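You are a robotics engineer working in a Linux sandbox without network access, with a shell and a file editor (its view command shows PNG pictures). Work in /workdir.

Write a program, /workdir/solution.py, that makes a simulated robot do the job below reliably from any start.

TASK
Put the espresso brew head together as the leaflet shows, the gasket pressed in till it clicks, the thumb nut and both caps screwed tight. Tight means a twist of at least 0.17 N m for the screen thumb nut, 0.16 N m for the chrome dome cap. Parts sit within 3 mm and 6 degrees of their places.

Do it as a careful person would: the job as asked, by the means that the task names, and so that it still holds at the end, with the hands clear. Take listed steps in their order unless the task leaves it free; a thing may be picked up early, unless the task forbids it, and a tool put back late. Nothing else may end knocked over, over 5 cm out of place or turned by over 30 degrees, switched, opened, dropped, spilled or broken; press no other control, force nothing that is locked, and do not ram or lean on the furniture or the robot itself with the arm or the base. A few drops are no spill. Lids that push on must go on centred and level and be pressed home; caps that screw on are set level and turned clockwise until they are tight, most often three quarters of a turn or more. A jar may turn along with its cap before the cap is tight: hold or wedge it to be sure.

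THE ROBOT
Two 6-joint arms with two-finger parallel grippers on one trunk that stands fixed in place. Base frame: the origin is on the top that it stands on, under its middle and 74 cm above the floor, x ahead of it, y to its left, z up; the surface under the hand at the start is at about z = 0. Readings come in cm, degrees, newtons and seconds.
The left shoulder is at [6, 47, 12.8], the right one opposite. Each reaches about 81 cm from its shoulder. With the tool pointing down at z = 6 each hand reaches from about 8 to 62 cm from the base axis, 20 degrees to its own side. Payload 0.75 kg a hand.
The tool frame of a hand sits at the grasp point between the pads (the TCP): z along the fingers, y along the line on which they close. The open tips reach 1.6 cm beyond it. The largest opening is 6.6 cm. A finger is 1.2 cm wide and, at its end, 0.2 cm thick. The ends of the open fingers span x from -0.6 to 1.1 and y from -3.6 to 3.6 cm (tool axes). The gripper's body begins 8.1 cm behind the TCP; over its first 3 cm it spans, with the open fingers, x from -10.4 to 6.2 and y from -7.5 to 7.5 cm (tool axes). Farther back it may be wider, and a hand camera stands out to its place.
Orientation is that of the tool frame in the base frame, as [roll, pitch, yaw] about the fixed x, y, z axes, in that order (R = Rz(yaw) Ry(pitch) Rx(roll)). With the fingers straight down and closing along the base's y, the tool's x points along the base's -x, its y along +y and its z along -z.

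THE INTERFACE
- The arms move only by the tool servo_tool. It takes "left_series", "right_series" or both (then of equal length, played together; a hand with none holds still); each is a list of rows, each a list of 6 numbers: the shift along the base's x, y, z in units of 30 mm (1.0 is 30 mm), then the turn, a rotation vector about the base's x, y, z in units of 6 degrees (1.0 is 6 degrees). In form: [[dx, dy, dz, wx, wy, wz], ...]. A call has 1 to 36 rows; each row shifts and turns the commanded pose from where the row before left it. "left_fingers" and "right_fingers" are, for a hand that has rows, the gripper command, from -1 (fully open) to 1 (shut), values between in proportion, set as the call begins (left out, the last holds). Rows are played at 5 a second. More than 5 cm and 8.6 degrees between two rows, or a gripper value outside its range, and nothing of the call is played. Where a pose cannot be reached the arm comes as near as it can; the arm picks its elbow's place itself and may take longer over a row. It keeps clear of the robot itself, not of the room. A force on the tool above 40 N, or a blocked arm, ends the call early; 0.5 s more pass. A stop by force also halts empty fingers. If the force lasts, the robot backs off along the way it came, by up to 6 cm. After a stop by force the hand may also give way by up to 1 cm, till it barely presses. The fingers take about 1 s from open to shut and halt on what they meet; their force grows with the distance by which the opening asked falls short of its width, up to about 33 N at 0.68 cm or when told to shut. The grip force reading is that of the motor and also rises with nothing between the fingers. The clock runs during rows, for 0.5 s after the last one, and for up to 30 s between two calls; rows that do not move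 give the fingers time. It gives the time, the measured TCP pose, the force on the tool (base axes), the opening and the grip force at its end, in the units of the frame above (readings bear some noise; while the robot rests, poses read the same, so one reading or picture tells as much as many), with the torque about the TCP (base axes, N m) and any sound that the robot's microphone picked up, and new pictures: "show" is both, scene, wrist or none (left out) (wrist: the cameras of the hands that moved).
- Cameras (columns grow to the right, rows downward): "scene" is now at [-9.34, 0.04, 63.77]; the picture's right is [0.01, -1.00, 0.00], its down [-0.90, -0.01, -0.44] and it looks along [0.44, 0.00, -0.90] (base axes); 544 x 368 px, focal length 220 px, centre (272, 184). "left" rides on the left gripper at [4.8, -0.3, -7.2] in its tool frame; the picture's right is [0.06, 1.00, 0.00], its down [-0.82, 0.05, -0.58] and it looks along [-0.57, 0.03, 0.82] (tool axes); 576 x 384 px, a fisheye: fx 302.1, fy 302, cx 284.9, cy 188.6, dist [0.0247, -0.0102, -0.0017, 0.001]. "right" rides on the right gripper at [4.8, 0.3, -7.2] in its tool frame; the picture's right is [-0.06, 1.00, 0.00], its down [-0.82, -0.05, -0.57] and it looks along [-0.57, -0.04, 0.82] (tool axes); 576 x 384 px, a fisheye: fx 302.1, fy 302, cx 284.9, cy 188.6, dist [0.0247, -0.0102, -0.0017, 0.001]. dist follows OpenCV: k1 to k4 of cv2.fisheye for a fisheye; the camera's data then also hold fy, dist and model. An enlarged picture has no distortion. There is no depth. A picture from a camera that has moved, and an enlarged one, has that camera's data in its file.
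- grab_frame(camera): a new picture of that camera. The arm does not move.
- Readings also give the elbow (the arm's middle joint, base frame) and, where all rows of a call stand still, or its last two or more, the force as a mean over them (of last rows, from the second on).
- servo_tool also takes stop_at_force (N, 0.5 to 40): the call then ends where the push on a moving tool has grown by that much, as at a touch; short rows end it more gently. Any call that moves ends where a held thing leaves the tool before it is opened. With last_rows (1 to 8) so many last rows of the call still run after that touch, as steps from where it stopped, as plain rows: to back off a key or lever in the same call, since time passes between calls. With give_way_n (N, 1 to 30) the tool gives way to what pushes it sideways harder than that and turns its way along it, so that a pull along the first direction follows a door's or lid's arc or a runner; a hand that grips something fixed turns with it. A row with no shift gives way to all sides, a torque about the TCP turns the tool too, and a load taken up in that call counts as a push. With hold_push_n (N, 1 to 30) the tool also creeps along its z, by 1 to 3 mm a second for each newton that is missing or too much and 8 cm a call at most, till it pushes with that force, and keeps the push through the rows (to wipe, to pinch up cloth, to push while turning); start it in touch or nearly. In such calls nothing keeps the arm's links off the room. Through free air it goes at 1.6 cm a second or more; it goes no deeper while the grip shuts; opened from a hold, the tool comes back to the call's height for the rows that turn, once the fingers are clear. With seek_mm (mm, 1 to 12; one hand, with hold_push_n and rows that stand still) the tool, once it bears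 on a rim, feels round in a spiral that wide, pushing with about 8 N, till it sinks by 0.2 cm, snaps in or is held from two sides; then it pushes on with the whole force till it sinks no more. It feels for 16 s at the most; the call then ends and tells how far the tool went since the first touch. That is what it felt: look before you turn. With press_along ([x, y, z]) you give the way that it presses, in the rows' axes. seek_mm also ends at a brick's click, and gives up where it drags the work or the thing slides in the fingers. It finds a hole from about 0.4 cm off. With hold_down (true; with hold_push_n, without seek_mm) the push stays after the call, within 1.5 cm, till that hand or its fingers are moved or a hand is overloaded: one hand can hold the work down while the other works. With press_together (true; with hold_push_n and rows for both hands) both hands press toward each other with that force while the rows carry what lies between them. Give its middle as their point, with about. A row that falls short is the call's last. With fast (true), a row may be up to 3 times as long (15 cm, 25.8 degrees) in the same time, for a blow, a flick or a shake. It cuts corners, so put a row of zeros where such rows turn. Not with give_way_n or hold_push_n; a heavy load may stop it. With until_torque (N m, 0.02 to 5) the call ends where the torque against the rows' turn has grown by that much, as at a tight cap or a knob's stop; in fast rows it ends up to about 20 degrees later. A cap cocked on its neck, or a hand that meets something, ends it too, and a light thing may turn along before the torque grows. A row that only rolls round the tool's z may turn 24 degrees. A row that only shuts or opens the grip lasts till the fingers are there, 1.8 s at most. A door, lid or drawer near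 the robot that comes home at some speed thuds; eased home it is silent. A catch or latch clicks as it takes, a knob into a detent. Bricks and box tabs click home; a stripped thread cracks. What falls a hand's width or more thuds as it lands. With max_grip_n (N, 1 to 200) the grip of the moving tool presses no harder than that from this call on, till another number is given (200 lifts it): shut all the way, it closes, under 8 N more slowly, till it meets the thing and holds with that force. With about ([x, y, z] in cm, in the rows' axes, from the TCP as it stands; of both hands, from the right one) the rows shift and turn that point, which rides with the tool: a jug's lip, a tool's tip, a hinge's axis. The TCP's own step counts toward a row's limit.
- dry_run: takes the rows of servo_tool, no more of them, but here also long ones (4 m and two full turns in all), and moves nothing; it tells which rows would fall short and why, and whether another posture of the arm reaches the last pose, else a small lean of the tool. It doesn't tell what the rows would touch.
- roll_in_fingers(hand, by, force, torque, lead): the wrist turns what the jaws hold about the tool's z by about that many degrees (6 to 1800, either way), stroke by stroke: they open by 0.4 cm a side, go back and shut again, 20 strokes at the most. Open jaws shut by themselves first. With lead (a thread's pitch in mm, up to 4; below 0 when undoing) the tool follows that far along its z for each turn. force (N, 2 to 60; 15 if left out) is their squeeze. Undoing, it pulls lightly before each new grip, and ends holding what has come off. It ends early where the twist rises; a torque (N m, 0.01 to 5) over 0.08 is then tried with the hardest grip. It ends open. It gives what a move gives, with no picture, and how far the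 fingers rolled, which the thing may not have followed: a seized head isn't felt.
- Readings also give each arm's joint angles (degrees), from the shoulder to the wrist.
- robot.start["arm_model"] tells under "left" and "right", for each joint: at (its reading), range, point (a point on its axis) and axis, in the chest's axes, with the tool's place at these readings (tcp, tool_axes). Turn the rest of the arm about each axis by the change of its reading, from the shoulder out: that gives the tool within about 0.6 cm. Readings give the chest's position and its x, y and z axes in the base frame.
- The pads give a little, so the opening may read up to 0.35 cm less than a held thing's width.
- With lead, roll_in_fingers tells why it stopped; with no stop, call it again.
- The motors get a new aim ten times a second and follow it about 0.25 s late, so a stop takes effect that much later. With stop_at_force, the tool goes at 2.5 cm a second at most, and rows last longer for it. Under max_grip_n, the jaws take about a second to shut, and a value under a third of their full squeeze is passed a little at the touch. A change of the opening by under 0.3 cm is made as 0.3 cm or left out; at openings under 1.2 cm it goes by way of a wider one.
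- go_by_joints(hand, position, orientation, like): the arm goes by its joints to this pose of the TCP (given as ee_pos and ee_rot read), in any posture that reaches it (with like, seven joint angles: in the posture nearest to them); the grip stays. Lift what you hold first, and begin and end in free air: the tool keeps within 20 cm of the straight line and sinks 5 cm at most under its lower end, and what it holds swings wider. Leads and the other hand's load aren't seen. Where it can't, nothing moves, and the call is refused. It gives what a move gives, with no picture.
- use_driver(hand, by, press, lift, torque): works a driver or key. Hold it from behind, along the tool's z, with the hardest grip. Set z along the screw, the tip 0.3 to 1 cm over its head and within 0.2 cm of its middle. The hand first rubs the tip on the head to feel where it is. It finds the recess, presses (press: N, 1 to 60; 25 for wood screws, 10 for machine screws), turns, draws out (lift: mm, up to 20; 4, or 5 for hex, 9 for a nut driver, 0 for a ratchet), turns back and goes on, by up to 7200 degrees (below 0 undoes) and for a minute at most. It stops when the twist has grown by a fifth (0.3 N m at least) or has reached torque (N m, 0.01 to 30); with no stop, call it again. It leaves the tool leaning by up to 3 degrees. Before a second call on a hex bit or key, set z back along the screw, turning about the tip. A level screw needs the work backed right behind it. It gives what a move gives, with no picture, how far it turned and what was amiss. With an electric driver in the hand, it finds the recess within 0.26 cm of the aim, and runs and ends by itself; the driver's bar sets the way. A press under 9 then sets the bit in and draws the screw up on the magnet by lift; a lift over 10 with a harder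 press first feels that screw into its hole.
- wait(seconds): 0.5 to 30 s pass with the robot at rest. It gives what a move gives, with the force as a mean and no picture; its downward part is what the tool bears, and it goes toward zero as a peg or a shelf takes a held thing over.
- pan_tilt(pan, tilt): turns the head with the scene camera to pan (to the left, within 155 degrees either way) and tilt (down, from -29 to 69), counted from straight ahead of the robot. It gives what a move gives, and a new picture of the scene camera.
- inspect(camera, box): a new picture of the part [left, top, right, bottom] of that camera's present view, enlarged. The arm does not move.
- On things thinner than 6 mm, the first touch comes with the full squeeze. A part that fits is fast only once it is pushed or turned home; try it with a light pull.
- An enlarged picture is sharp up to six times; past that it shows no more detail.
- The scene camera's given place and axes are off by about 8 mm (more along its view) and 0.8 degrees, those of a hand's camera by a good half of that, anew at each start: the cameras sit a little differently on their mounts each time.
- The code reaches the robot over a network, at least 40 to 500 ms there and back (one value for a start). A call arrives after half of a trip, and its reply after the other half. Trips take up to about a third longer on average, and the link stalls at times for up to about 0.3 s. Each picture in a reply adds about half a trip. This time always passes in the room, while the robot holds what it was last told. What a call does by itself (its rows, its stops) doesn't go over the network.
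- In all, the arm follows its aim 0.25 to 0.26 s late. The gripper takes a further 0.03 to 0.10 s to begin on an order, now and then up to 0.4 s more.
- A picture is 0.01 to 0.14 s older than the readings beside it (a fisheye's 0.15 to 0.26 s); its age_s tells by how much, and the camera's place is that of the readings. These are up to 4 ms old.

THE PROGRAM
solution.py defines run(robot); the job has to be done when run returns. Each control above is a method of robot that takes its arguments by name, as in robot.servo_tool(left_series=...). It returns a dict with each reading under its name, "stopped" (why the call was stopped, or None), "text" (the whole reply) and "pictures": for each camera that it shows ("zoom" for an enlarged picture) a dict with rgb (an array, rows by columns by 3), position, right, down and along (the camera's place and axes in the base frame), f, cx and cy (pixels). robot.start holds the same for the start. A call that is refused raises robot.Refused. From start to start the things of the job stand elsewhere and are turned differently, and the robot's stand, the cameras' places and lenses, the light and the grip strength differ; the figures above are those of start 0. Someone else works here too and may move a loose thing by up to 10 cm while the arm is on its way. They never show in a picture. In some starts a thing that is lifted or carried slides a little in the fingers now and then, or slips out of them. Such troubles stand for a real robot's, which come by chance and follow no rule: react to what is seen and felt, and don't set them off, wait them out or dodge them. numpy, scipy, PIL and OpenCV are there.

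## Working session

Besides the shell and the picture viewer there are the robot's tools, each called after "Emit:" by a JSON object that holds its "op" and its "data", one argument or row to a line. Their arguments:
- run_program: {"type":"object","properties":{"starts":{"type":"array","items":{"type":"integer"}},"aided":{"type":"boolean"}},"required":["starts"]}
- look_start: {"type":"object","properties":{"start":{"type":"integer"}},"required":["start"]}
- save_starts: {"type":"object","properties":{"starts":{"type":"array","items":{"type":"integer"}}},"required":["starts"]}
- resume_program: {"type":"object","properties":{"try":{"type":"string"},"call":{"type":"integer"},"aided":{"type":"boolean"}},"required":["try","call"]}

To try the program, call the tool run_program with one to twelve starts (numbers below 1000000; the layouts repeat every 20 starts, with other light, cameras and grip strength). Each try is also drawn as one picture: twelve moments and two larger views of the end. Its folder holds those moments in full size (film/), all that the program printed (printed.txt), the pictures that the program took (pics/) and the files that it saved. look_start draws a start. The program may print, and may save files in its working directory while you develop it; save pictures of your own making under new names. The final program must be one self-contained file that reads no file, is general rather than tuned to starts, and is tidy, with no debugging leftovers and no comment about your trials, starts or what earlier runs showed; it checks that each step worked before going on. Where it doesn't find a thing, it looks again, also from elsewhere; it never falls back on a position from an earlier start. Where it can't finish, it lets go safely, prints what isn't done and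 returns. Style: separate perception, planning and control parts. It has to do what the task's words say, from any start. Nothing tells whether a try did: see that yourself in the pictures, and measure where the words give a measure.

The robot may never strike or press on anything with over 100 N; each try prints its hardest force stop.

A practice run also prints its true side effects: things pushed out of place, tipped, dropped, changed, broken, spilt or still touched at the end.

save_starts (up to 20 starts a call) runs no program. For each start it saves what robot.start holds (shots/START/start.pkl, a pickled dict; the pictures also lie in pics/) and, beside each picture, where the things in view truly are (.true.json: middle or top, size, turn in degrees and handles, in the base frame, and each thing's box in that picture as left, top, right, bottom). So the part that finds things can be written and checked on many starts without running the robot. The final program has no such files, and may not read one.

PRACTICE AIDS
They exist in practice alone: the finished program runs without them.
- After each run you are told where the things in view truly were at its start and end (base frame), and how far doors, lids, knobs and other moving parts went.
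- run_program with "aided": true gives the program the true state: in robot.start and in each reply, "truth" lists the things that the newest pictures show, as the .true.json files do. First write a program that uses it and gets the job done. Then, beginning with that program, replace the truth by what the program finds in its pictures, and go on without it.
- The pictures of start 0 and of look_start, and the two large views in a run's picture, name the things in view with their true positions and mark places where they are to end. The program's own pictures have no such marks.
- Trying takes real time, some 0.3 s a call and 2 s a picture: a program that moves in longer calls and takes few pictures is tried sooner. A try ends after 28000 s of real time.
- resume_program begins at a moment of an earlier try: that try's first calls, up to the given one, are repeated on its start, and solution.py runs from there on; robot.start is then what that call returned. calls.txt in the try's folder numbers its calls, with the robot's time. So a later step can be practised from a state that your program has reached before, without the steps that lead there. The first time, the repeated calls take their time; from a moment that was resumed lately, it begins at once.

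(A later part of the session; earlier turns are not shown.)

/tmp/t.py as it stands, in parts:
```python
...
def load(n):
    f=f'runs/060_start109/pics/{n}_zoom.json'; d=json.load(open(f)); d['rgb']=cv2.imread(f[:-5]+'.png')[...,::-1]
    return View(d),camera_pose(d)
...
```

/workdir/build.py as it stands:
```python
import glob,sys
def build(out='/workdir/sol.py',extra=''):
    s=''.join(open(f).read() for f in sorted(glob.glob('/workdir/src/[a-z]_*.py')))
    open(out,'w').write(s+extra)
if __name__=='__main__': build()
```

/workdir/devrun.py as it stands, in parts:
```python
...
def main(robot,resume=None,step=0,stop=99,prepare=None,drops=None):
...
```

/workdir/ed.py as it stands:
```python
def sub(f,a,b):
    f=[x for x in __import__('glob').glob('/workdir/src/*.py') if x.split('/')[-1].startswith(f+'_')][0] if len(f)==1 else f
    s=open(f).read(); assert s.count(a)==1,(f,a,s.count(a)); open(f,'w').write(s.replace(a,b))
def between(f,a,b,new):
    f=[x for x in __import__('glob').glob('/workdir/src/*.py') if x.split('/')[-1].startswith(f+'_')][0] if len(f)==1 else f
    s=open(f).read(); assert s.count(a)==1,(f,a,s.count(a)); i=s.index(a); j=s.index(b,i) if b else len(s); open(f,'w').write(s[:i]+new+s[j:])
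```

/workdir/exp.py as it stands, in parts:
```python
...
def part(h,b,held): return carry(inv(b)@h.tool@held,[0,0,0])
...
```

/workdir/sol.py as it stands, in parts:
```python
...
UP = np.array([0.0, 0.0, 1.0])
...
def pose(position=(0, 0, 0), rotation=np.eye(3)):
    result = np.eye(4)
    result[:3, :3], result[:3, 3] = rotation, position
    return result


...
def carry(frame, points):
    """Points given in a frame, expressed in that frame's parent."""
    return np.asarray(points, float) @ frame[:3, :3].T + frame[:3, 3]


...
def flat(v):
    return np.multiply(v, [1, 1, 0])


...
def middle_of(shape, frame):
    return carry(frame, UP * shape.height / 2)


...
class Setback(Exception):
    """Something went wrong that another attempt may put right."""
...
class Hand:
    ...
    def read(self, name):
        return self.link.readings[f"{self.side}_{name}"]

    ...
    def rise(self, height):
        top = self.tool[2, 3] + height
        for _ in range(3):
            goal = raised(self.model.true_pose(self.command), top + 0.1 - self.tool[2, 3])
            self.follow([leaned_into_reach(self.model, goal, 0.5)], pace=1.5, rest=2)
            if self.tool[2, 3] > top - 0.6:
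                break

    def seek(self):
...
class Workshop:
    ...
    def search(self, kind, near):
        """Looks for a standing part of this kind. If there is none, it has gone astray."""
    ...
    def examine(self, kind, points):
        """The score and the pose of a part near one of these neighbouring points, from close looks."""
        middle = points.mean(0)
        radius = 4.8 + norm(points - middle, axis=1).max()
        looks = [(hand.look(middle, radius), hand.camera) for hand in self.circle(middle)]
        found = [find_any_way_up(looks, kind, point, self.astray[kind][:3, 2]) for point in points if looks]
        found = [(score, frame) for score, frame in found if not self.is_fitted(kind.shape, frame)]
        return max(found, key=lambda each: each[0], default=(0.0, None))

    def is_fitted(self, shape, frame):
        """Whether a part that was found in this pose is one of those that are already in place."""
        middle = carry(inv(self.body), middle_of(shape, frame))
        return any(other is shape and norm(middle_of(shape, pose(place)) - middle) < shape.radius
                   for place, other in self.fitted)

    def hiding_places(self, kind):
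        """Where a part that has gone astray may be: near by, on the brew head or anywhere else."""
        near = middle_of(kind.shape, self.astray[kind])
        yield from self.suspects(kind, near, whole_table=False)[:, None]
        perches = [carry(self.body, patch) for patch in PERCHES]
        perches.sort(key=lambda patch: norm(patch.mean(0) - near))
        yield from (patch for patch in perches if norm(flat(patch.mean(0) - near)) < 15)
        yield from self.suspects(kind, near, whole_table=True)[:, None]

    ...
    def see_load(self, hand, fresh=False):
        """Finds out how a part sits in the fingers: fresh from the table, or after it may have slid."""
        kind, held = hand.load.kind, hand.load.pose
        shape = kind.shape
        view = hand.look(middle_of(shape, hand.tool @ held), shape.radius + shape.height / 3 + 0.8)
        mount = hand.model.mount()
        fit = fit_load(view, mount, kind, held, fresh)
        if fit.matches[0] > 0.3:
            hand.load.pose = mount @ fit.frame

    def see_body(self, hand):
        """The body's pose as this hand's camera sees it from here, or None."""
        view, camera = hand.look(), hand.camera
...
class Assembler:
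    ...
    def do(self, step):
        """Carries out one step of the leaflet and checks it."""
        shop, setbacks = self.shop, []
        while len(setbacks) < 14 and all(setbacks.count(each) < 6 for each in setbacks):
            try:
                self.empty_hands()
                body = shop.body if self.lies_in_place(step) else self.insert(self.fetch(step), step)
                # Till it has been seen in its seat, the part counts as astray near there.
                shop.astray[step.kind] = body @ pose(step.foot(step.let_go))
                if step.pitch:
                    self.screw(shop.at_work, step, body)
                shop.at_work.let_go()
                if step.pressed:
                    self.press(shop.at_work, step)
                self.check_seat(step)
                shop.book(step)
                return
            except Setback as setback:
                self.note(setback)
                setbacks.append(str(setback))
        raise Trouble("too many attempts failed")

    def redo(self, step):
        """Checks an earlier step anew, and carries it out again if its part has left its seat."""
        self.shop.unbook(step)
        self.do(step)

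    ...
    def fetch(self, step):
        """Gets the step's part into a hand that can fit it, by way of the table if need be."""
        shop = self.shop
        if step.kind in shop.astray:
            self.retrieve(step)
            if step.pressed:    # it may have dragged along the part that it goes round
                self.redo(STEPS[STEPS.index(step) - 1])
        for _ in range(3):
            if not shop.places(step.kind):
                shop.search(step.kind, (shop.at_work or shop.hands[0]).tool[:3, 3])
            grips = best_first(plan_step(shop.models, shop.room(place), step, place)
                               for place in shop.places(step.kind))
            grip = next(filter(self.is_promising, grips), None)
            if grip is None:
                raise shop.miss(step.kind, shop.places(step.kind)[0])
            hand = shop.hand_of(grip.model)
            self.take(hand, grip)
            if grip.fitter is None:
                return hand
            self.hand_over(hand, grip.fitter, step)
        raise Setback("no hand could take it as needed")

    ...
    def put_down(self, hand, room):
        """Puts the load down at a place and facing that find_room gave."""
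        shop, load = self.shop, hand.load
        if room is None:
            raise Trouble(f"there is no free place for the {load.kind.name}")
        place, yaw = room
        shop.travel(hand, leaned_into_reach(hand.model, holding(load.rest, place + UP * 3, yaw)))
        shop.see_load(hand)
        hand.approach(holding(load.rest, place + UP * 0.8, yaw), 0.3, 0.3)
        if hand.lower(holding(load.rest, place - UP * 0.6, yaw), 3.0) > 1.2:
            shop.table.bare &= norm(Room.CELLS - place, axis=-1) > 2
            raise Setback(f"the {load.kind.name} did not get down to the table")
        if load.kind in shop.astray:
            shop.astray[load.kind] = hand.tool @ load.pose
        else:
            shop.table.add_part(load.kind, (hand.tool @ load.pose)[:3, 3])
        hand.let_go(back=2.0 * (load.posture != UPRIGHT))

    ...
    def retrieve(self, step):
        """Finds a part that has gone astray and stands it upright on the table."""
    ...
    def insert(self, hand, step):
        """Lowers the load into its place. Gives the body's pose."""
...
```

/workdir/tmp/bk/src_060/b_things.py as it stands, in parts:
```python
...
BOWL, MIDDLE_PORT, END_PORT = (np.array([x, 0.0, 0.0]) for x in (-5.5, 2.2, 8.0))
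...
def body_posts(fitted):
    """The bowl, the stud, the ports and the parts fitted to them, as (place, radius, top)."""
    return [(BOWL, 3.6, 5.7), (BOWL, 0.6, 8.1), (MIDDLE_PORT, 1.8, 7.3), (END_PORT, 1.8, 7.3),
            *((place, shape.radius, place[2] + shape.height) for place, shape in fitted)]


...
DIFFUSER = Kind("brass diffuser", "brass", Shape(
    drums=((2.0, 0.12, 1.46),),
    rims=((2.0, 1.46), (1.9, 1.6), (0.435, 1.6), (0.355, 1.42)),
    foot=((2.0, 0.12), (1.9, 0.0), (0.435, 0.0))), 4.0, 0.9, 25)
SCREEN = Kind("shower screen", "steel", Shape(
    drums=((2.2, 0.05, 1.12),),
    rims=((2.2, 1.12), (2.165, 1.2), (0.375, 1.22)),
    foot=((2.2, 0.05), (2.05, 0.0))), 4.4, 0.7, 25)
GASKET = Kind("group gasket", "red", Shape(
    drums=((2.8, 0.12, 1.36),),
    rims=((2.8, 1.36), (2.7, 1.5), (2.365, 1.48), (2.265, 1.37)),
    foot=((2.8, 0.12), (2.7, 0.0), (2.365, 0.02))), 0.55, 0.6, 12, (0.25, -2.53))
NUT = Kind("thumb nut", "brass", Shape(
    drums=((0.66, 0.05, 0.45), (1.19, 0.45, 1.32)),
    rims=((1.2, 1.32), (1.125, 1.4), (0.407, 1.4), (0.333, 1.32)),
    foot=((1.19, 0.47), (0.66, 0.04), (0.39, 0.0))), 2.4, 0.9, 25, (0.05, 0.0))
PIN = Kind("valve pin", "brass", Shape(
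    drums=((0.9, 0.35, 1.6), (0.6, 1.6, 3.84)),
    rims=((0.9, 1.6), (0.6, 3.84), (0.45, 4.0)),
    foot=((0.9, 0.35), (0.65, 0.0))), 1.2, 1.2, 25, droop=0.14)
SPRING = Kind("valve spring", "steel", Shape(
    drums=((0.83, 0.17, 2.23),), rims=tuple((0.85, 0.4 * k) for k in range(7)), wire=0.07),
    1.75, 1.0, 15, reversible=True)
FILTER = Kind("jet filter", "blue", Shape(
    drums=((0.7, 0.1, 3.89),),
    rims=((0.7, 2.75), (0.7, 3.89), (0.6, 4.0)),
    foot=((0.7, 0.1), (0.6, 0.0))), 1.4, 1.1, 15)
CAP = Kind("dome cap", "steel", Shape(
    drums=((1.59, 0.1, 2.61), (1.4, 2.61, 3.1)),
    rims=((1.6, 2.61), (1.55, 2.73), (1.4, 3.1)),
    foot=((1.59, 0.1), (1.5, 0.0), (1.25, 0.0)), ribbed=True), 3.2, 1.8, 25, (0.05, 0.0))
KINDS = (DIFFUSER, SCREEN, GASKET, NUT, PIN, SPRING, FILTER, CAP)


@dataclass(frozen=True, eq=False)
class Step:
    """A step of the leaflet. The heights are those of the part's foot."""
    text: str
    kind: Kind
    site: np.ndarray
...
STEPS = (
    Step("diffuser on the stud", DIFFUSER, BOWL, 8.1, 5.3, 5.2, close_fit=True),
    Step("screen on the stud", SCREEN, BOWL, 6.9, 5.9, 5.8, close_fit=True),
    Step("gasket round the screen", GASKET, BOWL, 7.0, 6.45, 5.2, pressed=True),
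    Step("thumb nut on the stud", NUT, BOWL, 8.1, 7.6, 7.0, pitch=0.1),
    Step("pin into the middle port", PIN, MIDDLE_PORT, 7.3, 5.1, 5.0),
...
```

```bash
cd /workdir; cut -c1-170 runs/061_start90/printed.txt | grep -v '^ *$' | grep -v ' load \| part \| body \|stroke' | sed -n '41,120p'
```

```text
  931 suspects True [[5.0, -25.0], [5.0, -27.0], [8.0, -24.0], [-15.0, -42.0], [54.0, -11.0], [3.0, 4.0], [17.0, -4.0], [25.0, -19.0]]
  949 examine [  4.96 -26.77   1.1 ] 0.89 [  5.42 -24.89   1.96] tilt 82 yaw -104 T[5.0, -25.0] z[0.0, 3.2] tilt90 yaw167.0 cpu 196
  965 examine [  7.52 -23.73   1.1 ] 1.10 [  5.49 -24.36   1.6 ] tilt 91 yaw 78 T[5.0, -25.0] z[0.0, 3.2] tilt90 yaw167.0 cpu 205
  977 examine [-15.02 -41.77   1.1 ] 0.00 None T[5.0, -25.0] z[0.0, 3.2] tilt90 yaw167.0 cpu 208
  977 examine [ 53.87 -10.76   1.1 ] 0.00 None T[22.1, 0.8] z[6.6, 9.9] tilt0 cpu 210
  977 examine [3.35 4.07 1.1 ] 0.00 None T[22.1, 0.8] z[6.6, 9.9] tilt0 cpu 210
  992 examine [16.99 -4.49  2.9 ] 0.62 [15.98 -5.92  1.83] tilt 105 yaw 77 T[22.1, 0.8] z[6.6, 9.9] tilt0 cpu 220
  1008 examine [ 24.57 -19.42   1.1 ] 0.66 [ 23.65 -20.37   0.35] tilt 75 yaw -89 T[5.0, -25.0] z[0.0, 3.2] tilt90 yaw167.0 cpu 230
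  1008 TRACKED dome cap [  5.39 -24.72   1.6 ] tilt 90 yaw -103
 1010 grab right dome cap cost 8.8 width 3.2 -> posture 1 stance [ 21.63  92.02   2.91 -14.94  19.33  -5.15] cpu 233
  1014 stray 0.73 [  5.41 -24.7    1.68] tilt 90 yaw -103 T[5.0, -25.0] z[0.0, 3.2] tilt90 yaw167.0
  1017 stray 0.67 [  5.4  -24.76   1.69] tilt 91 yaw -103 T[5.0, -25.0] z[0.0, 3.2] tilt90 yaw167.0
 1020 grabbed None gap 3.13
   !! call 1022 play<follow<travel<put_down ['heard: thud', 'stopped in row 7 (right hand): the held thing left the tool; the commanded pose is now the measured one']
   setback in put_down : the dome cap has gone astray
Setback: the dome cap has gone astray.
  1037 suspects False [[4.0, -34.0], [1.0, -4.0], [28.0, 5.0]]
  1053 examine [  4.04 -34.49   1.1 ] 1.65 [  3.87 -34.54   1.66] tilt 1 yaw -113 T[3.5, -34.8] z[0.0, 3.3] tilt0 cpu 246
  1053 TRACKED dome cap [  3.87 -34.54   1.55] tilt 0 yaw 45
 1058 take right dome cap [  3.87 -34.54   0.  ] RELAY twist -15 lean -14 cost 13.4
  1080 lowered left 1.03 miss [0.03 0.09] push 0.9
 1082 PUT DOWN right [ 31.03 -41.11   6.7 ]
 1083 take right dome cap [ 30.98 -41.09   0.  ]  twist 0 lean 0 cost 0.0
   setback in see_part : the dome cap is not where it was seen
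   setback in take : the dome cap is not where it was seen
Setback: the dome cap is not where it was seen.
  1087 SEARCH dome cap [ 30.88 -40.96   7.98]
 1093 take right dome cap [ 32.23 -41.2    0.  ]  twist 0 lean 0 cost 0.0
   setback in see_part : the dome cap has gone astray
   setback in take : the dome cap has gone astray
Setback: the dome cap has gone astray.
  1113 suspects False [[32.0, -41.0]]
  1129 examine [ 31.51 -41.23   1.1 ] 1.33 [ 31.36 -41.09   1.56] tilt 91 yaw -167 T[30.9, -41.1] z[-0.7, 3.9] tilt90 yaw-77.0 cpu 282
  1129 TRACKED dome cap [ 31.36 -41.09   1.6 ] tilt 90 yaw -167
 1139 grab right dome cap cost 8.3 width 3.2 -> posture 1 stance [ 26.08  13.11   2.82  -0.52 -12.     0.11] cpu 287
  1143 stray 0.44 [ 31.44 -41.03   1.5 ] tilt 90 yaw -167 T[30.9, -41.1] z[-0.7, 3.9] tilt90 yaw-77.0
  1146 stray 0.47 [ 31.35 -41.03   1.56] tilt 89 yaw -167 T[30.9, -41.1] z[-0.7, 3.9] tilt90 yaw-77.0
 1149 grabbed None gap 3.06
  1158 lowered left 0.54 miss [-0.05  0.03] push 7.8
 1161 PUT DOWN right [ 30.96 -41.04   8.06]
  1176 suspects False [[31.0, -41.0]]
  1192 examine [ 31.37 -41.33   1.1 ] 1.28 [ 31.16 -41.07   1.52] tilt 90 yaw 178 T[30.7, -41.1] z[-0.7, 3.9] tilt90 yaw-92.0 cpu 299
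  1234 suspects True [[31.0, -41.0], [54.0, -11.0], [75.0, -48.0], [-15.0, -42.0], [3.0, -44.0], [23.0, -21.0], [17.0, -4.0], [4.0, 4.0]]
  1234 examine [ 53.96 -10.75   1.1 ] 0.00 None T[22.1, 0.8] z[6.6, 9.9] tilt0 cpu 304
  1234 examine [ 75.25 -47.83   1.1 ] 0.00 None T[30.7, -41.1] z[-0.7, 3.9] tilt90 yaw-92.0 cpu 306
  1248 examine [-14.99 -41.96   1.1 ] 0.00 None T[30.7, -41.1] z[-0.7, 3.9] tilt90 yaw-92.0 cpu 309
  1248 examine [  2.74 -43.87   1.1 ] 0.00 None T[30.7, -41.1] z[-0.7, 3.9] tilt90 yaw-92.0 cpu 312
  1264 examine [ 23.24 -20.79   1.1 ] 0.75 [ 23.16 -20.53   0.7 ] tilt 13 yaw -99 T[22.1, 0.8] z[6.6, 9.9] tilt0 cpu 322
  1279 examine [17.02 -4.49  2.9 ] 0.66 [18.76 -5.72  3.66] tilt 37 yaw 157 T[22.1, 0.8] z[6.6, 9.9] tilt0 cpu 333
  1279 examine [3.86 3.9  1.1 ] 0.00 None T[22.1, 0.8] z[6.6, 9.9] tilt0 cpu 333
  1279 TRACKED dome cap [ 31.16 -41.07   1.6 ] tilt 90 yaw 178
 1285 grab right dome cap cost 4.9 width 3.2 -> posture 0 stance [ 24.73  14.86   2.59  -8.07  42.23 -28.66] cpu 337
  1289 stray 0.69 [ 31.13 -40.76   1.59] tilt 90 yaw 178 T[30.7, -41.1] z[-0.7, 3.9] tilt90 yaw-92.0
  1292 stray 0.73 [ 31.02 -40.81   1.52] tilt 90 yaw 178 T[30.7, -41.1] z[-0.7, 3.9] tilt90 yaw-92.0
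 1297 grabbed None gap 3.13
   !! call 1299 play<follow<travel<put_down ['stopped in row 4 (right hand): the held thing left the tool; the commanded pose is now the measured one']
   setback in put_down : the dome cap has gone astray
Setback: the dome cap has gone astray.
  1314 suspects False [[31.0, -42.0], [61.0, -12.0]]
  1330 examine [ 31.47 -42.01   1.1 ] 1.32 [ 31.31 -41.75   1.48] tilt 90 yaw -180 T[30.8, -41.8] z[-0.6, 3.9] tilt90 yaw-90.0 cpu 350
  1330 TRACKED dome cap [ 31.31 -41.75   1.6 ] tilt 90 yaw -180
 1332 grab right dome cap cost 4.9 width 3.2 -> posture 0 stance [ 24.68  13.12   2.59  -3.82  44.24 -25.45] cpu 354
  1336 stray 0.74 [ 31.26 -41.46   1.6 ] tilt 90 yaw -178 T[30.8, -41.8] z[-0.6, 3.9] tilt90 yaw-90.0
  1339 stray 0.71 [ 31.18 -41.5    1.51] tilt 90 yaw -179 T[30.8, -41.8] z[-0.6, 3.9] tilt90 yaw-90.0
 1343 grabbed None gap 3.1
   !! call 1345 play<follow<travel<put_down ['stopped in row 5 (right hand): the held thing left the tool; the commanded pose is now the measured one']
   setback in put_down : the dome cap has gone astray
Setback: the dome cap has gone astray.
CRASH Traceback (most recent call last):
  File "/workdir/devrun.py", line 149, in main
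    for s in STEPS[step:stop]: a.do(s)
                               ~~~~^^^
  File "/workdir/devrun.py", line 69, in g
    try: out=f(*a,**k)
             ~^^^^^^^^
  File "/workdir/sol.py", line 2208, in do
    raise Trouble("too many attempts failed")
sol.Trouble: too many attempts failed
calls 1345 pics 132 cpu 355
```

```bash
cd /workdir && grep -c 'left the tool' runs/045_start90/printed.txt; python3 - <<'EOF'
import pickle,numpy as np
L=pickle.load(open('runs/061_start90/log.pkl','rb'))
for n in (840,1022,1299,1345,1151,1070):
    for l in L:
        if n-3<=l['n']<=n and l['name']=='servo_tool':
            s=l['reply']; c=[(t['centre'],t['tilt']) for t in s.get('truth',[]) if 'cap' in t['name'] and abs(t['centre'][2]-8.3)>.01]
            print(l['n'],l['tag'].split()[1][:28],len(l['args']['right_series']),{k:v for k,v in l['args'].items() if 'series' not in k},s['right_ee_pos'],s['right_finger_gap'],s['right_gripper_force'],c)
    print()
EOF
sed -n '/def set_gap/,/def look/p' src/h_control.py
```

```text
0
837 play<set_gap<take<fetch<do 3 {'max_grip_n': 25, 'right_fingers': 1.0} [6.05, -22.02, 2.93] 3.13 22.4 [([5.7, -21.8, 1.7], 0)]
840 play<follow<travel<hover<ins 16 {} [6.08, -22.26, 14.67] 0.5 0.0 [([5.0, -25.0, 1.6], 90)]

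1019 play<nudge<settle<grab<retri 2 {} [5.37, -25.65, 2.92] 4.36 0.1 [([5.0, -25.0, 1.6], 90)]
1020 play<set_gap<grab<retrieve<f 3 {'max_grip_n': 25, 'right_fingers': 1.0} [5.44, -25.69, 2.84] 3.13 22.1 [([5.2, -25.0, 1.6], 90)]
1022 play<follow<travel<put_down< 24 {} [6.65, -24.57, 16.5] 0.0 16.2 [([3.5, -34.8, 1.7], 0)]

1296 play<nudge<settle<grab<retri 2 {} [30.14, -40.34, 2.97] 4.36 0.0 [([30.7, -41.1, 1.6], 90)]
1297 play<set_gap<grab<retrieve<f 3 {'max_grip_n': 25, 'right_fingers': 1.0} [30.19, -40.27, 3.01] 3.13 22.5 [([30.7, -41.0, 1.6], 90)]
1299 play<follow<travel<put_down< 25 {} [29.84, -40.55, 14.53] 0.0 20.0 [([30.8, -41.8, 1.6], 90)]

1342 play<nudge<settle<grab<retri 2 {} [30.35, -41.12, 3.03] 4.39 0.0 [([30.8, -41.8, 1.6], 90)]
1343 play<set_gap<grab<retrieve<f 3 {'max_grip_n': 25, 'right_fingers': 1.0} [30.37, -41.1, 3.03] 3.1 22.6 [([30.8, -41.8, 1.6], 90)]
1345 play<follow<travel<put_down< 29 {} [30.02, -41.38, 13.63] 0.0 0.1 [([24.3, -39.0, 1.6], 90)]

1148 play<nudge<settle<grab<retri 2 {} [31.09, -41.29, 2.98] 4.36 0.0 [([30.9, -41.1, 1.6], 90)]
1149 play<set_gap<grab<retrieve<f 3 {'max_grip_n': 25, 'right_fingers': 1.0} [31.06, -41.2, 2.93] 3.06 23.0 [([30.9, -41.1, 1.6], 90)]
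1150 play<follow<travel<put_down< 4 {} [30.42, -40.86, 5.5] 3.06 23.0 [([30.3, -40.7, 4.1], 91)]

1067 play<nudge<settle<take<fetch 4 {} [4.1, -34.37, 3.23] 4.97 0.0 [([3.5, -34.8, 1.7], 0)]
1068 play<nudge<settle<take<fetch 2 {} [4.07, -34.42, 2.99] 4.97 0.1 [([3.5, -34.8, 1.7], 0)]
1069 play<set_gap<take<fetch<do 3 {'max_grip_n': 25, 'right_fingers': 1.0} [4.05, -34.51, 2.89] 3.13 22.7 [([3.5, -34.8, 1.7], 0)]

    def set_gap(self, gap, force=200):
        order = float(np.clip(1 - 2 * gap / OPEN, -1, 1))
        return self.play([], rest=3, max_grip_n=force, **{f"{self.side}_fingers": order})

    def look(self, point=None, radius=None, masked=True):
```

```bash
cd /workdir && sed -n '/1058 take/,/1082 PUT/p' runs/061_start90/printed.txt | cut -c1-170; python3 - <<'EOF'
import pickle,numpy as np
L=pickle.load(open('runs/061_start90/log.pkl','rb'))
for l in L:
    if 1069<=l['n']<=1083 and l['name']=='servo_tool':
        s=l['reply']; c=[(t['centre'],t['tilt']) for t in s.get('truth',[]) if 'cap' in t['name'] and abs(t['centre'][2]-8.3)>.01]
        print(l['n'],l['tag'].split()[1][:28],len(l['args']['right_series']),s['right_ee_pos'],s['right_ee_rot'],s['right_finger_gap'],s['right_gripper_force'],c)
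EOF
grep -c 'left the tool' runs/0[45]*/printed.txt | grep -v ':0' | tr '\n' ' '
```

```text
 1058 take right dome cap [  3.87 -34.54   0.  ] RELAY twist -15 lean -14 cost 13.4
  1063 part 0.80 [  3.87 -34.47  -0.06] T[3.5, -34.8] z[0.0, 3.3] tilt0
  1066 part 0.78 [  3.87 -34.5   -0.05] T[3.5, -34.8] z[0.0, 3.3] tilt0
  1070 load 0.65 gap 3.13 top [ 0.48 -0.01 -0.22] axis [14.5  0.4] foot [  3.87 -34.57  -0.06] T[3.5, -34.8] z[0.0, 3.3] tilt0
  1075 load 0.18 gap 3.1 top [ 0.48 -0.01 -0.22] axis [14.5  0.4] foot [ 30.98 -40.72   3.16] T[31.1, -40.6] z[1.8, 7.2] tilt69 yaw-53.0
  1080 lowered left 1.03 miss [0.03 0.09] push 0.9
 1082 PUT DOWN right [ 31.03 -41.11   6.7 ]
1069 play<set_gap<take<fetch<do 3 [4.05, -34.51, 2.89] [-179.6, -15.4, -93.1] 3.13 22.7 [([3.5, -34.8, 1.7], 0)]
1073 play<follow<travel<put_down< 36 [31.02, -40.83, 8.98] [179.5, -15.7, -164.7] 3.1 21.5 [([31.0, -40.6, 7.3], 69)]
1074 play<follow<travel<put_down< 3 [31.04, -40.83, 6.16] [179.5, -15.7, -164.7] 3.1 21.5 [([31.1, -40.6, 4.5], 69)]
1076 play<nudge<approach<put_down 3 [31.03, -41.02, 4.17] [179.7, -15.6, -164.3] 3.1 21.5 [([31.1, -40.8, 2.5], 69)]
1077 play<nudge<settle<approach<p 2 [31.05, -41.08, 3.83] [179.7, -15.6, -164.3] 3.1 21.5 [([31.1, -40.9, 2.2], 69)]
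1078 play<nudge<step_down<lower<p 4 [31.06, -41.13, 3.67] [179.7, -15.7, -164.3] 3.1 21.8 [([31.1, -40.9, 2.0], 69)]
1079 play<nudge<step_down<lower<p 4 [31.07, -41.17, 3.45] [179.7, -15.7, -164.3] 3.06 20.2 [([31.1, -41.0, 1.9], 74)]
1080 play<nudge<lower<put_down<ha 2 [31.06, -41.17, 3.43] [179.7, -15.7, -164.3] 3.06 20.8 [([31.1, -41.0, 1.9], 75)]
1081 play<set_gap<let_go<put_down 3 [31.06, -41.22, 3.43] [179.9, -15.7, -164.2] 4.97 0.0 [([30.9, -41.1, 1.6], 90)]
1082 play<follow<rise<let_go<put_ 5 [30.7, -41.32, 6.94] [179.9, -16.9, -164.3] 4.97 0.0 [([30.9, -41.1, 1.6], 90)]
runs/040_start66/printed.txt:3 runs/040_start67/printed.txt:2 runs/040_start70/printed.txt:1 runs/040_start71/printed.txt:3 runs/044_start70/printed.txt:1 runs/045_start82/printed.txt:1 runs/045_start87/printed.txt:1 runs/048_start53/printed.txt:7 runs/051_start53/printed.txt:1 runs/052_start53/printed.txt:3 runs/053_start53/printed.txt:1 runs/055_start53/printed.txt:1 runs/056_start53/printed.txt:1 runs/058_start16/printed.txt:1 runs/058_start2/printed.txt:3 runs/058_start5/printed.txt:1 
```

```bash
cd /workdir && python3 - <<'EOF'
import glob,re,numpy as np
res={}
for f in sorted(glob.glob('runs/0[3-6]*/printed.txt')):
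    st=None; L=open(f).read().split('\n')
    for i,l in enumerate(L):
        if l.startswith('STEP'): st=l.split()[1]
        m=re.search(r' (\d+) load (\S+) gap.*foot \[(.*?)\](.*)',l)
        if m and st and float(m[3].split()[2])>2:
            t=re.search(r'tilt(\d+)',m[4]); res.setdefault(st,[]).append((float(m[2]),int(t[1]) if t else -1,f.split('/')[1],m[1]))
for st in sorted(res):
    a=np.array([r[0] for r in res[st]]); print(st,len(a),np.percentile(a,[2,10,50]).round(2),[r for r in res[st] if r[0]<0.36 or r[1]>20][:12])
EOF
```

```text
0 77 [0.67 0.8  0.86] []
1 134 [0.2  0.35 0.76] [(0.31, 9, '033_start18', '154'), (0.29, 12, '033_start18', '165'), (0.28, 15, '033_start3', '126'), (0.26, 17, '033_start3', '140'), (0.32, 16, '033_start3', '154'), (0.28, 15, '033_start3', '169'), (0.33, 15, '033_start3', '200'), (0.28, 19, '034_start0', '178'), (0.11, 39, '034_start0', '196'), (0.21, 32, '034_start0', '217'), (0.19, 41, '034_start0', '234'), (0.18, 30, '034_start0', '254')]
2 178 [0.16 0.18 0.8 ] [(0.85, 179, '040_start70', '324'), (0.78, 180, '040_start70', '328'), (0.4, 90, '043_start53', '175'), (0.85, 179, '044_start70', '325'), (0.8, 180, '044_start70', '329'), (0.41, 91, '046_start53', '175'), (0.37, 174, '046_start53', '233'), (0.88, 179, '046_start53', '291'), (0.77, 179, '046_start53', '325'), (0.57, 87, '048_start53', '175'), (0.17, 169, '048_start53', '234'), (0.85, 179, '048_start53', '290')]
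3 90 [0.64 0.71 0.78] [(0.69, 88, '039_start63', '509'), (0.64, 177, '040_start68', '558'), (0.6, 179, '040_start68', '586')]
4 68 [0.71 0.74 0.86] [(0.65, 90, '039_start64', '735'), (0.73, 88, '040_start71', '576')]
5 65 [0.48 0.54 0.61] []
6 58 [0.59 0.64 0.74] [(0.54, 93, '039_start63', '889')]
7 50 [0.43 0.65 0.76] [(0.64, 90, '039_start63', '1092'), (0.42, 88, '040_start67', '1356')]
8 56 [0.41 0.44 0.76] [(0.55, 91, '039_start62', '902'), (0.47, 179, '039_start63', '1356'), (0.41, 178, '039_start63', '1372'), (0.41, 178, '039_start63', '1386'), (0.44, 178, '039_start63', '1395'), (0.44, 179, '039_start63', '1412'), (0.44, 178, '039_start63', '1429'), (0.42, 179, '039_start63', '1442'), (0.53, 89, '040_start71', '2345'), (0.51, 90, '040_start71', '2597'), (0.18, 69, '061_start90', '1075'), (0.47, 91, '061_start90', '1151')]
```

```bash
cd /workdir && python3 - <<'EOF'
import glob,re,numpy as np
v=[]
for f in sorted(glob.glob('runs/0[3-6]*/printed.txt')):
    st=None; L=open(f).read().split('\n')
    for l,nx in zip(L,L[1:]):
        if l.startswith('STEP'): st=l.split()[1]
        m=re.search(r' (\d+) load (\S+) gap',l)
        if m and st and ' body ' in nx: v.append((float(m[2]),st,f.split('/')[1],m[1],l[-22:]))
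print(len(v)); print(*[x for x in sorted(v) if x[0]<0.4 and x[1]!='1'],sep='\n'); print([ (x[0],x[2][:3],x[4].split('tilt')[-1][:3]) for x in sorted(v) if x[0]<0.4 and x[1]=='1'])
EOF
cat > /tmp/e.py <<'EOF'
from ed import *
sub('b','''KINDS = (DIFFUSER, SCREEN, GASKET, NUT, PIN, SPRING, FILTER, CAP)
''','''KINDS = (DIFFUSER, SCREEN, GASKET, NUT, PIN, SPRING, FILTER, CAP)
# Round pieces of the body that have a part's diameter, as the foot and the shape of such a part.
LOOKALIKES = ((BOWL + UP * 4.2, GASKET.shape),
              *((port + UP * foot, kind.shape)
                for port in (MIDDLE_PORT, END_PORT) for foot, kind in ((4.3, CAP), (5.8, NUT))))


''')
sub('i','self.is_fitted(kind.shape, frame)]','self.belongs_to_head(kind.shape, frame)]')
between('i','    def is_fitted(','    def hiding_places','''    def belongs_to_head(self, shape, frame):
        """Whether what looks like a part in this pose is a fitted one, or a piece of the body."""
        middle = carry(inv(self.body), middle_of(shape, frame))
        return any(other is shape and norm(middle_of(shape, pose(foot)) - middle) < 0.45 * shape.height
                   for foot, other in (*self.fitted, *LOOKALIKES))

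''')
sub('i','''        """Finds out how a part sits in the fingers: fresh from the table, or after it may have slid."""''',
'''        """Finds out how a part sits in the fingers: fresh from the table, or after it may have slid.

        If it has moved too far to be made out, it counts as astray.
        """''')
sub('i','''            hand.load.pose = mount @ fit.frame
''','''            hand.load.pose = mount @ fit.frame
        elif not fresh:
            self.astray[kind] = hand.tool @ held
''')
sub('j','''        if step.kind in shop.astray:
            self.retrieve(step)
            if step.pressed:    # it may have dragged along the part that it goes round
                self.redo(STEPS[STEPS.index(step) - 1])
        for _ in range(3):
''','''        for _ in range(3):
            if step.kind in shop.astray:
                self.retrieve(step)
                if step.pressed:    # it may have dragged along the part that it goes round
                    self.redo(STEPS[STEPS.index(step) - 1])
''')
sub('j','''            shop.see_load(hand)
            body = shop.see_body(hand)
''','''            shop.see_load(hand)
            if step.kind in shop.astray:
                raise Setback(f"the {step.kind.name} has moved in the fingers")
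            body = shop.see_body(hand)
''')
sub('j','''while len(setbacks) < 14 and all(setbacks.count(each) < 6 for each in setbacks):''','''while len(setbacks) < 20 and all(setbacks.count(each) < 9 for each in setbacks):''')
EOF
PYTHONPATH=. python3 /tmp/e.py; python3 build.py; grep -n -B3 -A8 '^LOOKALIKES' src/b_things.py | cut -c1-80; python3 -c "import sol"
```

```text
623
(0.16, '2', '048_start53', '1251', '12.2] tilt167 yaw120.0')
(0.16, '2', '048_start53', '1267', '12.4] tilt165 yaw121.0')
(0.16, '2', '048_start53', '1658', ' 13.1] tilt161 yaw97.0')
(0.16, '2', '048_start53', '1676', ' 13.0] tilt159 yaw97.0')
(0.16, '2', '048_start53', '1779', ' 13.0] tilt158 yaw81.0')
(0.16, '2', '048_start53', '1806', ' 13.3] tilt161 yaw80.0')
(0.16, '2', '048_start53', '2187', ' 12.9] tilt163 yaw15.0')
(0.16, '2', '048_start53', '2217', ' 13.4] tilt163 yaw16.0')
(0.16, '2', '048_start53', '2477', ' 12.6] tilt161 yaw49.0')
(0.17, '2', '048_start53', '1368', ' 13.2] tilt162 yaw88.0')
(0.17, '2', '048_start53', '1704', '13.1] tilt158 yaw100.0')
(0.17, '2', '048_start53', '1821', ' 12.9] tilt160 yaw80.0')
(0.18, '2', '048_start53', '1354', ' 12.6] tilt160 yaw89.0')
(0.18, '2', '048_start53', '2203', ' 12.9] tilt162 yaw15.0')
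(0.18, '2', '048_start53', '2465', ' 12.7] tilt162 yaw49.0')
(0.19, '2', '048_start53', '1322', ' 12.6] tilt161 yaw88.0')
(0.19, '2', '048_start53', '1338', ' 13.1] tilt161 yaw89.0')
(0.19, '2', '048_start53', '1691', ' 13.3] tilt161 yaw98.0')
(0.19, '2', '048_start53', '1792', ' 13.3] tilt156 yaw80.0')
(0.19, '2', '048_start53', '2169', ' 12.8] tilt165 yaw15.0')
(0.19, '2', '048_start53', '2449', ' 12.5] tilt162 yaw49.0')
(0.2, '2', '048_start53', '1765', ' 12.9] tilt162 yaw82.0')
(0.21, '2', '048_start53', '2418', ' 12.4] tilt164 yaw49.0')
(0.23, '2', '048_start53', '2432', ' 12.7] tilt163 yaw49.0')
(0.26, '2', '048_start53', '1644', ' 12.4] tilt165 yaw96.0')
[(0.11, '034', '39'), (0.18, '034', '30'), (0.19, '034', '41'), (0.21, '034', '32'), (0.26, '033', '17'), (0.28, '033', '15'), (0.28, '033', '15'), (0.28, '034', '19'), (0.29, '033', '12'), (0.31, '033', '9'), (0.32, '033', '16'), (0.38, '033', '8'), (0.38, '033', '19'), (0.39, '033', '6')]
94-    foot=((1.59, 0.1), (1.5, 0.0), (1.25, 0.0)), ribbed=True), 3.2, 1.8, 25, 
95-KINDS = (DIFFUSER, SCREEN, GASKET, NUT, PIN, SPRING, FILTER, CAP)
96-# Round pieces of the body that have a part's diameter, as the foot and the s
97:LOOKALIKES = ((BOWL + UP * 4.2, GASKET.shape),
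98-              *((port + UP * foot, kind.shape)
99-                for port in (MIDDLE_PORT, END_PORT) for foot, kind in ((4.3, 
100-
101-
102-
103-
104-@dataclass(frozen=True, eq=False)
105-class Step:
```

```bash
cd /workdir && python3 - <<'EOF'
import re
f='src/b_things.py'; s=open(f).read(); s=re.sub(r'\n{4,}','\n\n\n',s); open(f,'w').write(s)
EOF
python3 build.py; python3 - <<'EOF'
import re
s=open('/workdir/sol.py').read(); print('triple blanks',len(re.findall(r'\n{4,}',s)))
print([m[0][:50] for m in re.finditer(r'[^\n]\n{1,2}(?:@|def |class )[^\n]*',s) if not re.match(r'.\n(def|class)',m[0]) or 0][:10])
EOF
cat solution.py | tail -4
```

```text
triple blanks 0
['.\n\ndef straight_edge(start, end, outward, count):']
def prepare(r,shop,a):
    for p in shop.places(CAP): shop.table.forget(p)
    shop.astray[CAP]=pose(shop.at_work.tool[:3,3])
def run(robot): devrun.main(robot,resume='045_start90',step=8,stop=9,prepare=prepare)
```

Emit:
{"op": "resume_program", "data": {
  "try": "045_start90",
  "call": 593,
  "aided": true
}}

```text
start 90: the program ran to its end; ended at 1662 s after 236 calls; force stops 0; side effects: none; picture: runs/062_start90/film.png
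truly, at the start (base frame, cm): brew head body middle [22.6, 2.8, 4.1], turned -103.0 degrees; brass diffuser middle [22.6, 26.2, 0.8], turned -162.0 degrees; shower screen middle [15.1, 24.4, 0.6], turned -108.0 degrees; brass valve pin middle [28.7, -34.2, 2.0], turned 132.0 degrees; valve spring middle [27.6, -24.9, 1.2], turned -178.0 degrees; blue jet filter middle [32.8, -15.2, 2.0], turned 18.0 degrees; group gasket middle [41.6, 39.8, 0.8], turned -68.0 degrees; screen thumb nut middle [45.3, -2.4, 0.7], turned 58.0 degrees; chrome dome cap middle [42.7, -36.9, 1.7], turned 42.0 degrees; chrome dome cap middle [5.6, -21.8, 1.7], turned 85.0 degrees; leaflet middle [60.9, 9.5, 13.3], turned -86.0 degrees
truly, at the end (base frame, cm): brew head body middle [22.6, 2.9, 4.1], turned -103.0 degrees; shower screen middle [23.8, 8.3, 6.4], turned -119.0 degrees; group gasket middle [23.8, 8.3, 6.0], turned -126.0 degrees; screen thumb nut middle [23.8, 8.3, 7.7], turned 52.0 degrees; chrome dome cap middle [22.1, 0.8, 8.3], turned 97.0 degrees; chrome dome cap middle [20.8, -4.9, 8.3], turned 31.0 degrees
                                                                                                                                                                                                                                                                                                                                                                                                                                                                                                                                                                                                                                                                                                                                                                                                                                                                                                                                                                                                                                                                                                                                                                                                                                                                                                                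                                                                                                                                                                                                                                                                                                                                                                                                                                                                                                                                                                                                                                                                                                                                                                                                                                                                                                                                                                                                                                                                                                                                                                                                                                                         
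calls 829 pics 39 cpu 112
```

```bash
cd /workdir && cut -c1-150 runs/062_start90/printed.txt | grep -v '^ *$' | grep -v ' load \| part \| body \|stroke\| stray ' | head -40
```

```text
== CK 8 call 593 t 1113.7 cpu 1
STEP 8 cap on the end port
  610 suspects False [[23.0, -19.0], [2.0, 3.0], [52.0, 6.0]]
  629 examine [ 22.79 -18.57   1.1 ] 0.76 [ 22.96 -20.29   1.79] tilt 36 yaw 123 T[5.6, -21.8] z[0.0, 3.3] tilt0 cpu 14
  629 examine [1.97 2.96 1.1 ] 0.00 None T[22.1, 0.8] z[6.6, 9.9] tilt0 cpu 14
  634 examine [51.94  5.7   1.1 ] 1.07 [52.73  4.16  2.05] tilt 64 yaw 4 T[22.1, 0.8] z[6.6, 9.9] tilt0 cpu 19
  651 examine [22.66  2.36  7.4 ] 0.93 [22.63  4.17  5.89] tilt 12 yaw -129 T[22.1, 0.8] z[6.6, 9.9] tilt0 cpu 36
  669 examine [21.12 -4.54  7.33] 0.98 [21.62 -1.87  6.06] tilt 8 yaw -158 T[22.1, 0.8] z[6.6, 9.9] tilt0 cpu 58
  686 examine [24.04  8.51  6.8 ] 1.30 [23.78  8.27  7.11] tilt 154 yaw -126 T[22.1, 0.8] z[6.6, 9.9] tilt0 cpu 87
  728 suspects True [[7.0, -21.0], [5.0, -22.0], [54.0, -11.0], [25.0, 15.0], [17.0, -5.0], [74.0, -17.0], [4.0, 4.0], [19.0, 7.0]]
  744 examine [  7.17 -21.     1.1 ] 1.70 [  6.03 -21.66   1.58] tilt 1 yaw -118 T[5.6, -21.8] z[0.0, 3.3] tilt0 cpu 100
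  744 TRACKED dome cap [  6.03 -21.66   1.55] tilt 0 yaw 45
 745 take right dome cap [  6.03 -21.66   0.  ]  twist 30 lean 0 cost 4.6
  773 lowered left 0.32 miss [0.01 0.03] push 3.2
  781 onbody 0.71 [-0.1   0.05 -0.07] at 7.04 tilt 0.9 T[20.8, -4.9] z[7.0, 10.3] tilt0
  790 onbody 0.81 [ 0.03  0.04 -0.08] at 6.92 tilt 0.7 T[20.8, -4.9] z[6.9, 10.2] tilt0
  800 onbody 0.76 [ 0.06  0.12 -0.09] at 6.80 tilt 0.7 T[20.8, -4.9] z[6.8, 10.1] tilt0
  810 onbody 0.76 [ 0.01  0.06 -0.07] at 6.69 tilt 0.7 T[20.8, -4.9] z[6.7, 10.0] tilt0
  822 tighten 0.31 target 0.29 [0.15, 0.23, 0.22, 0.25, 0.28, 0.31, 0.31] gap 3.02
  827 onbody 0.75 [ 0.02  0.04 -0.06] at 6.60 tilt 0.9 T[20.8, -4.9] z[6.6, 9.9] tilt0
dev done
calls 829 pics 39 cpu 112
```

```bash
cd /workdir && python3 - <<'EOF'
import glob,re,numpy as np
rows=[]
for f in sorted(glob.glob('runs/0[3-6]*/printed.txt')):
    st=None
    for l in open(f):
        if l.startswith('STEP'): st=l.split()[1]
        m=re.search(r'examine \[(.*?)\] (\S+) \[(.*?)\] tilt (\d+) yaw \S+ T\[(.*?)\] z\[(.*?)\] tilt(\d+)',l)
        if m:
            p=np.array(m[1].split(),float); q=np.array(m[3].split(),float); t=np.array(m[5].split(','),float); z=np.array(m[6].split(','),float).mean()
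            ok=np.linalg.norm(q[:2]-t)<1.0
            rows.append((p[2]>5,ok,st,float(m[2]),round(q[2],1),int(m[4]),f.split('/')[1][:3]))
for perch in (True,False):
    for ok in (True,False):
        r=sorted((x[3],x[2],float(x[4])) for x in rows if x[0]==perch and x[1]==ok)
        print('perch' if perch else 'table',ok,len(r),' '.join('%.2f/s%s/z%.0f'%x for x in (r[:14] if ok else r[-14:])))
EOF
```

```text
perch True 17 1.49/s2/z6 1.50/s1/z6 1.58/s1/z7 1.67/s2/z8 1.71/s1/z7 1.77/s2/z6 1.78/s2/z8 1.81/s1/z6 1.85/s2/z6 1.90/s1/z7 1.93/s2/z8 1.95/s2/z8 2.01/s2/z8 2.03/s1/z7
perch False 17 0.85/s0/z8 0.93/s8/z6 0.94/s8/z6 0.95/s8/z6 0.98/s8/z6 1.00/s7/z7 1.30/s8/z7 1.31/s7/z8 1.31/s8/z6 1.32/s8/z6 1.61/s5/z7 1.62/s5/z7 1.63/s5/z7 1.67/s5/z7
table True 149 0.52/s0/z4 0.89/s8/z2 1.08/s8/z2 1.10/s8/z2 1.15/s8/z2 1.17/s7/z2 1.17/s8/z2 1.21/s8/z2 1.25/s8/z1 1.27/s7/z2 1.28/s7/z2 1.28/s8/z2 1.28/s8/z2 1.29/s8/z2
table False 70 1.12/s5/z2 1.13/s5/z2 1.14/s5/z2 1.15/s5/z2 1.17/s5/z1 1.19/s5/z1 1.20/s5/z2 1.21/s5/z2 1.22/s5/z2 1.25/s5/z2 1.26/s5/z2 1.28/s5/z2 1.32/s5/z2 2.37/s0/z1
```

```bash
cd /workdir && grep -h -E 'examine .* 1\.6[1237] ' runs/0[3-6]*/printed.txt | grep -E '\[.* [67]\.[0-9]+ *\] 1' | cut -c1-150; cat > /tmp/e.py <<'EOF'
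from ed import *
between('b','# Round pieces of the body that','\n\n@dataclass(frozen=True, eq=False)','')
sub('i','if not self.belongs_to_head(kind.shape, frame)]','if self.has_room(kind, frame)]')
between('i','    def belongs_to_head(','    def hiding_places','''    def has_room(self, kind, frame):
        """Whether a stray part can be in this pose. The brew head's own edges may look like one."""
        step = STEPS[len(self.fitted)]
        middle = carry(inv(self.body), middle_of(kind.shape, frame))
        if norm(flat(middle - step.site)) < 1.5:
            return middle[2] > step.seat + kind.shape.height / 2 - 0.5
        bore = 2.3 if kind is GASKET else 0.0
        return not any(radius > max(bore, norm(flat(middle - place))) and 3.5 < middle[2] < top
                       for place, radius, top in body_posts(self.fitted))

''')
EOF
PYTHONPATH=. python3 /tmp/e.py; python3 build.py; grep -n -A4 '^KINDS' src/b_things.py; python3 -c "import sol"
```

```text
  864 examine [35.6  -1.29  7.33] 1.63 [35.65 -1.28  7.23] tilt 19 yaw -166 T[36.8, -15.3] z[0.0, 2.4] tilt0 cpu 187
  963 examine [35.6  -1.29  7.33] 1.67 [35.69 -1.24  7.06] tilt 20 yaw -169 T[36.8, -15.3] z[0.0, 2.4] tilt0 cpu 246
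  1058 examine [35.6  -1.29  7.33] 1.61 [35.71 -1.23  6.98] tilt 162 yaw 14 T[36.8, -15.3] z[0.0, 2.4] tilt0 cpu 303
  1153 examine [35.6  -1.29  7.33] 1.62 [35.73 -1.22  6.91] tilt 20 yaw -163 T[36.8, -15.3] z[0.0, 2.4] tilt0 cpu 360
  2347 examine [ 32.94 -17.22   6.8 ] 1.67 [ 33.19 -16.5    7.5 ] tilt 43 yaw 58 T[33.0, -16.6] z[4.6, 10.6] tilt137 yaw32.0 cpu 404
95:KINDS = (DIFFUSER, SCREEN, GASKET, NUT, PIN, SPRING, FILTER, CAP)
96-
97-
98-@dataclass(frozen=True, eq=False)
99-class Step:
```

```bash
cd /workdir && cat > /tmp/e.py <<'EOF'
from ed import *
sub('i','3.5 < middle[2] < top\n','3.5 < middle[2] < top + 0.15\n')
EOF
PYTHONPATH=. python3 /tmp/e.py; python3 build.py; cp -r src tmp/bk/src_063; sed -i 's/ \*2600/ *2600/' devrun.py; cat > solution.py <<'EOF'
import sys; sys.path.insert(0,'/workdir')
import devrun
def run(robot): devrun.main(robot,drops=(0.4,))
EOF
```

```text
(no output)
```

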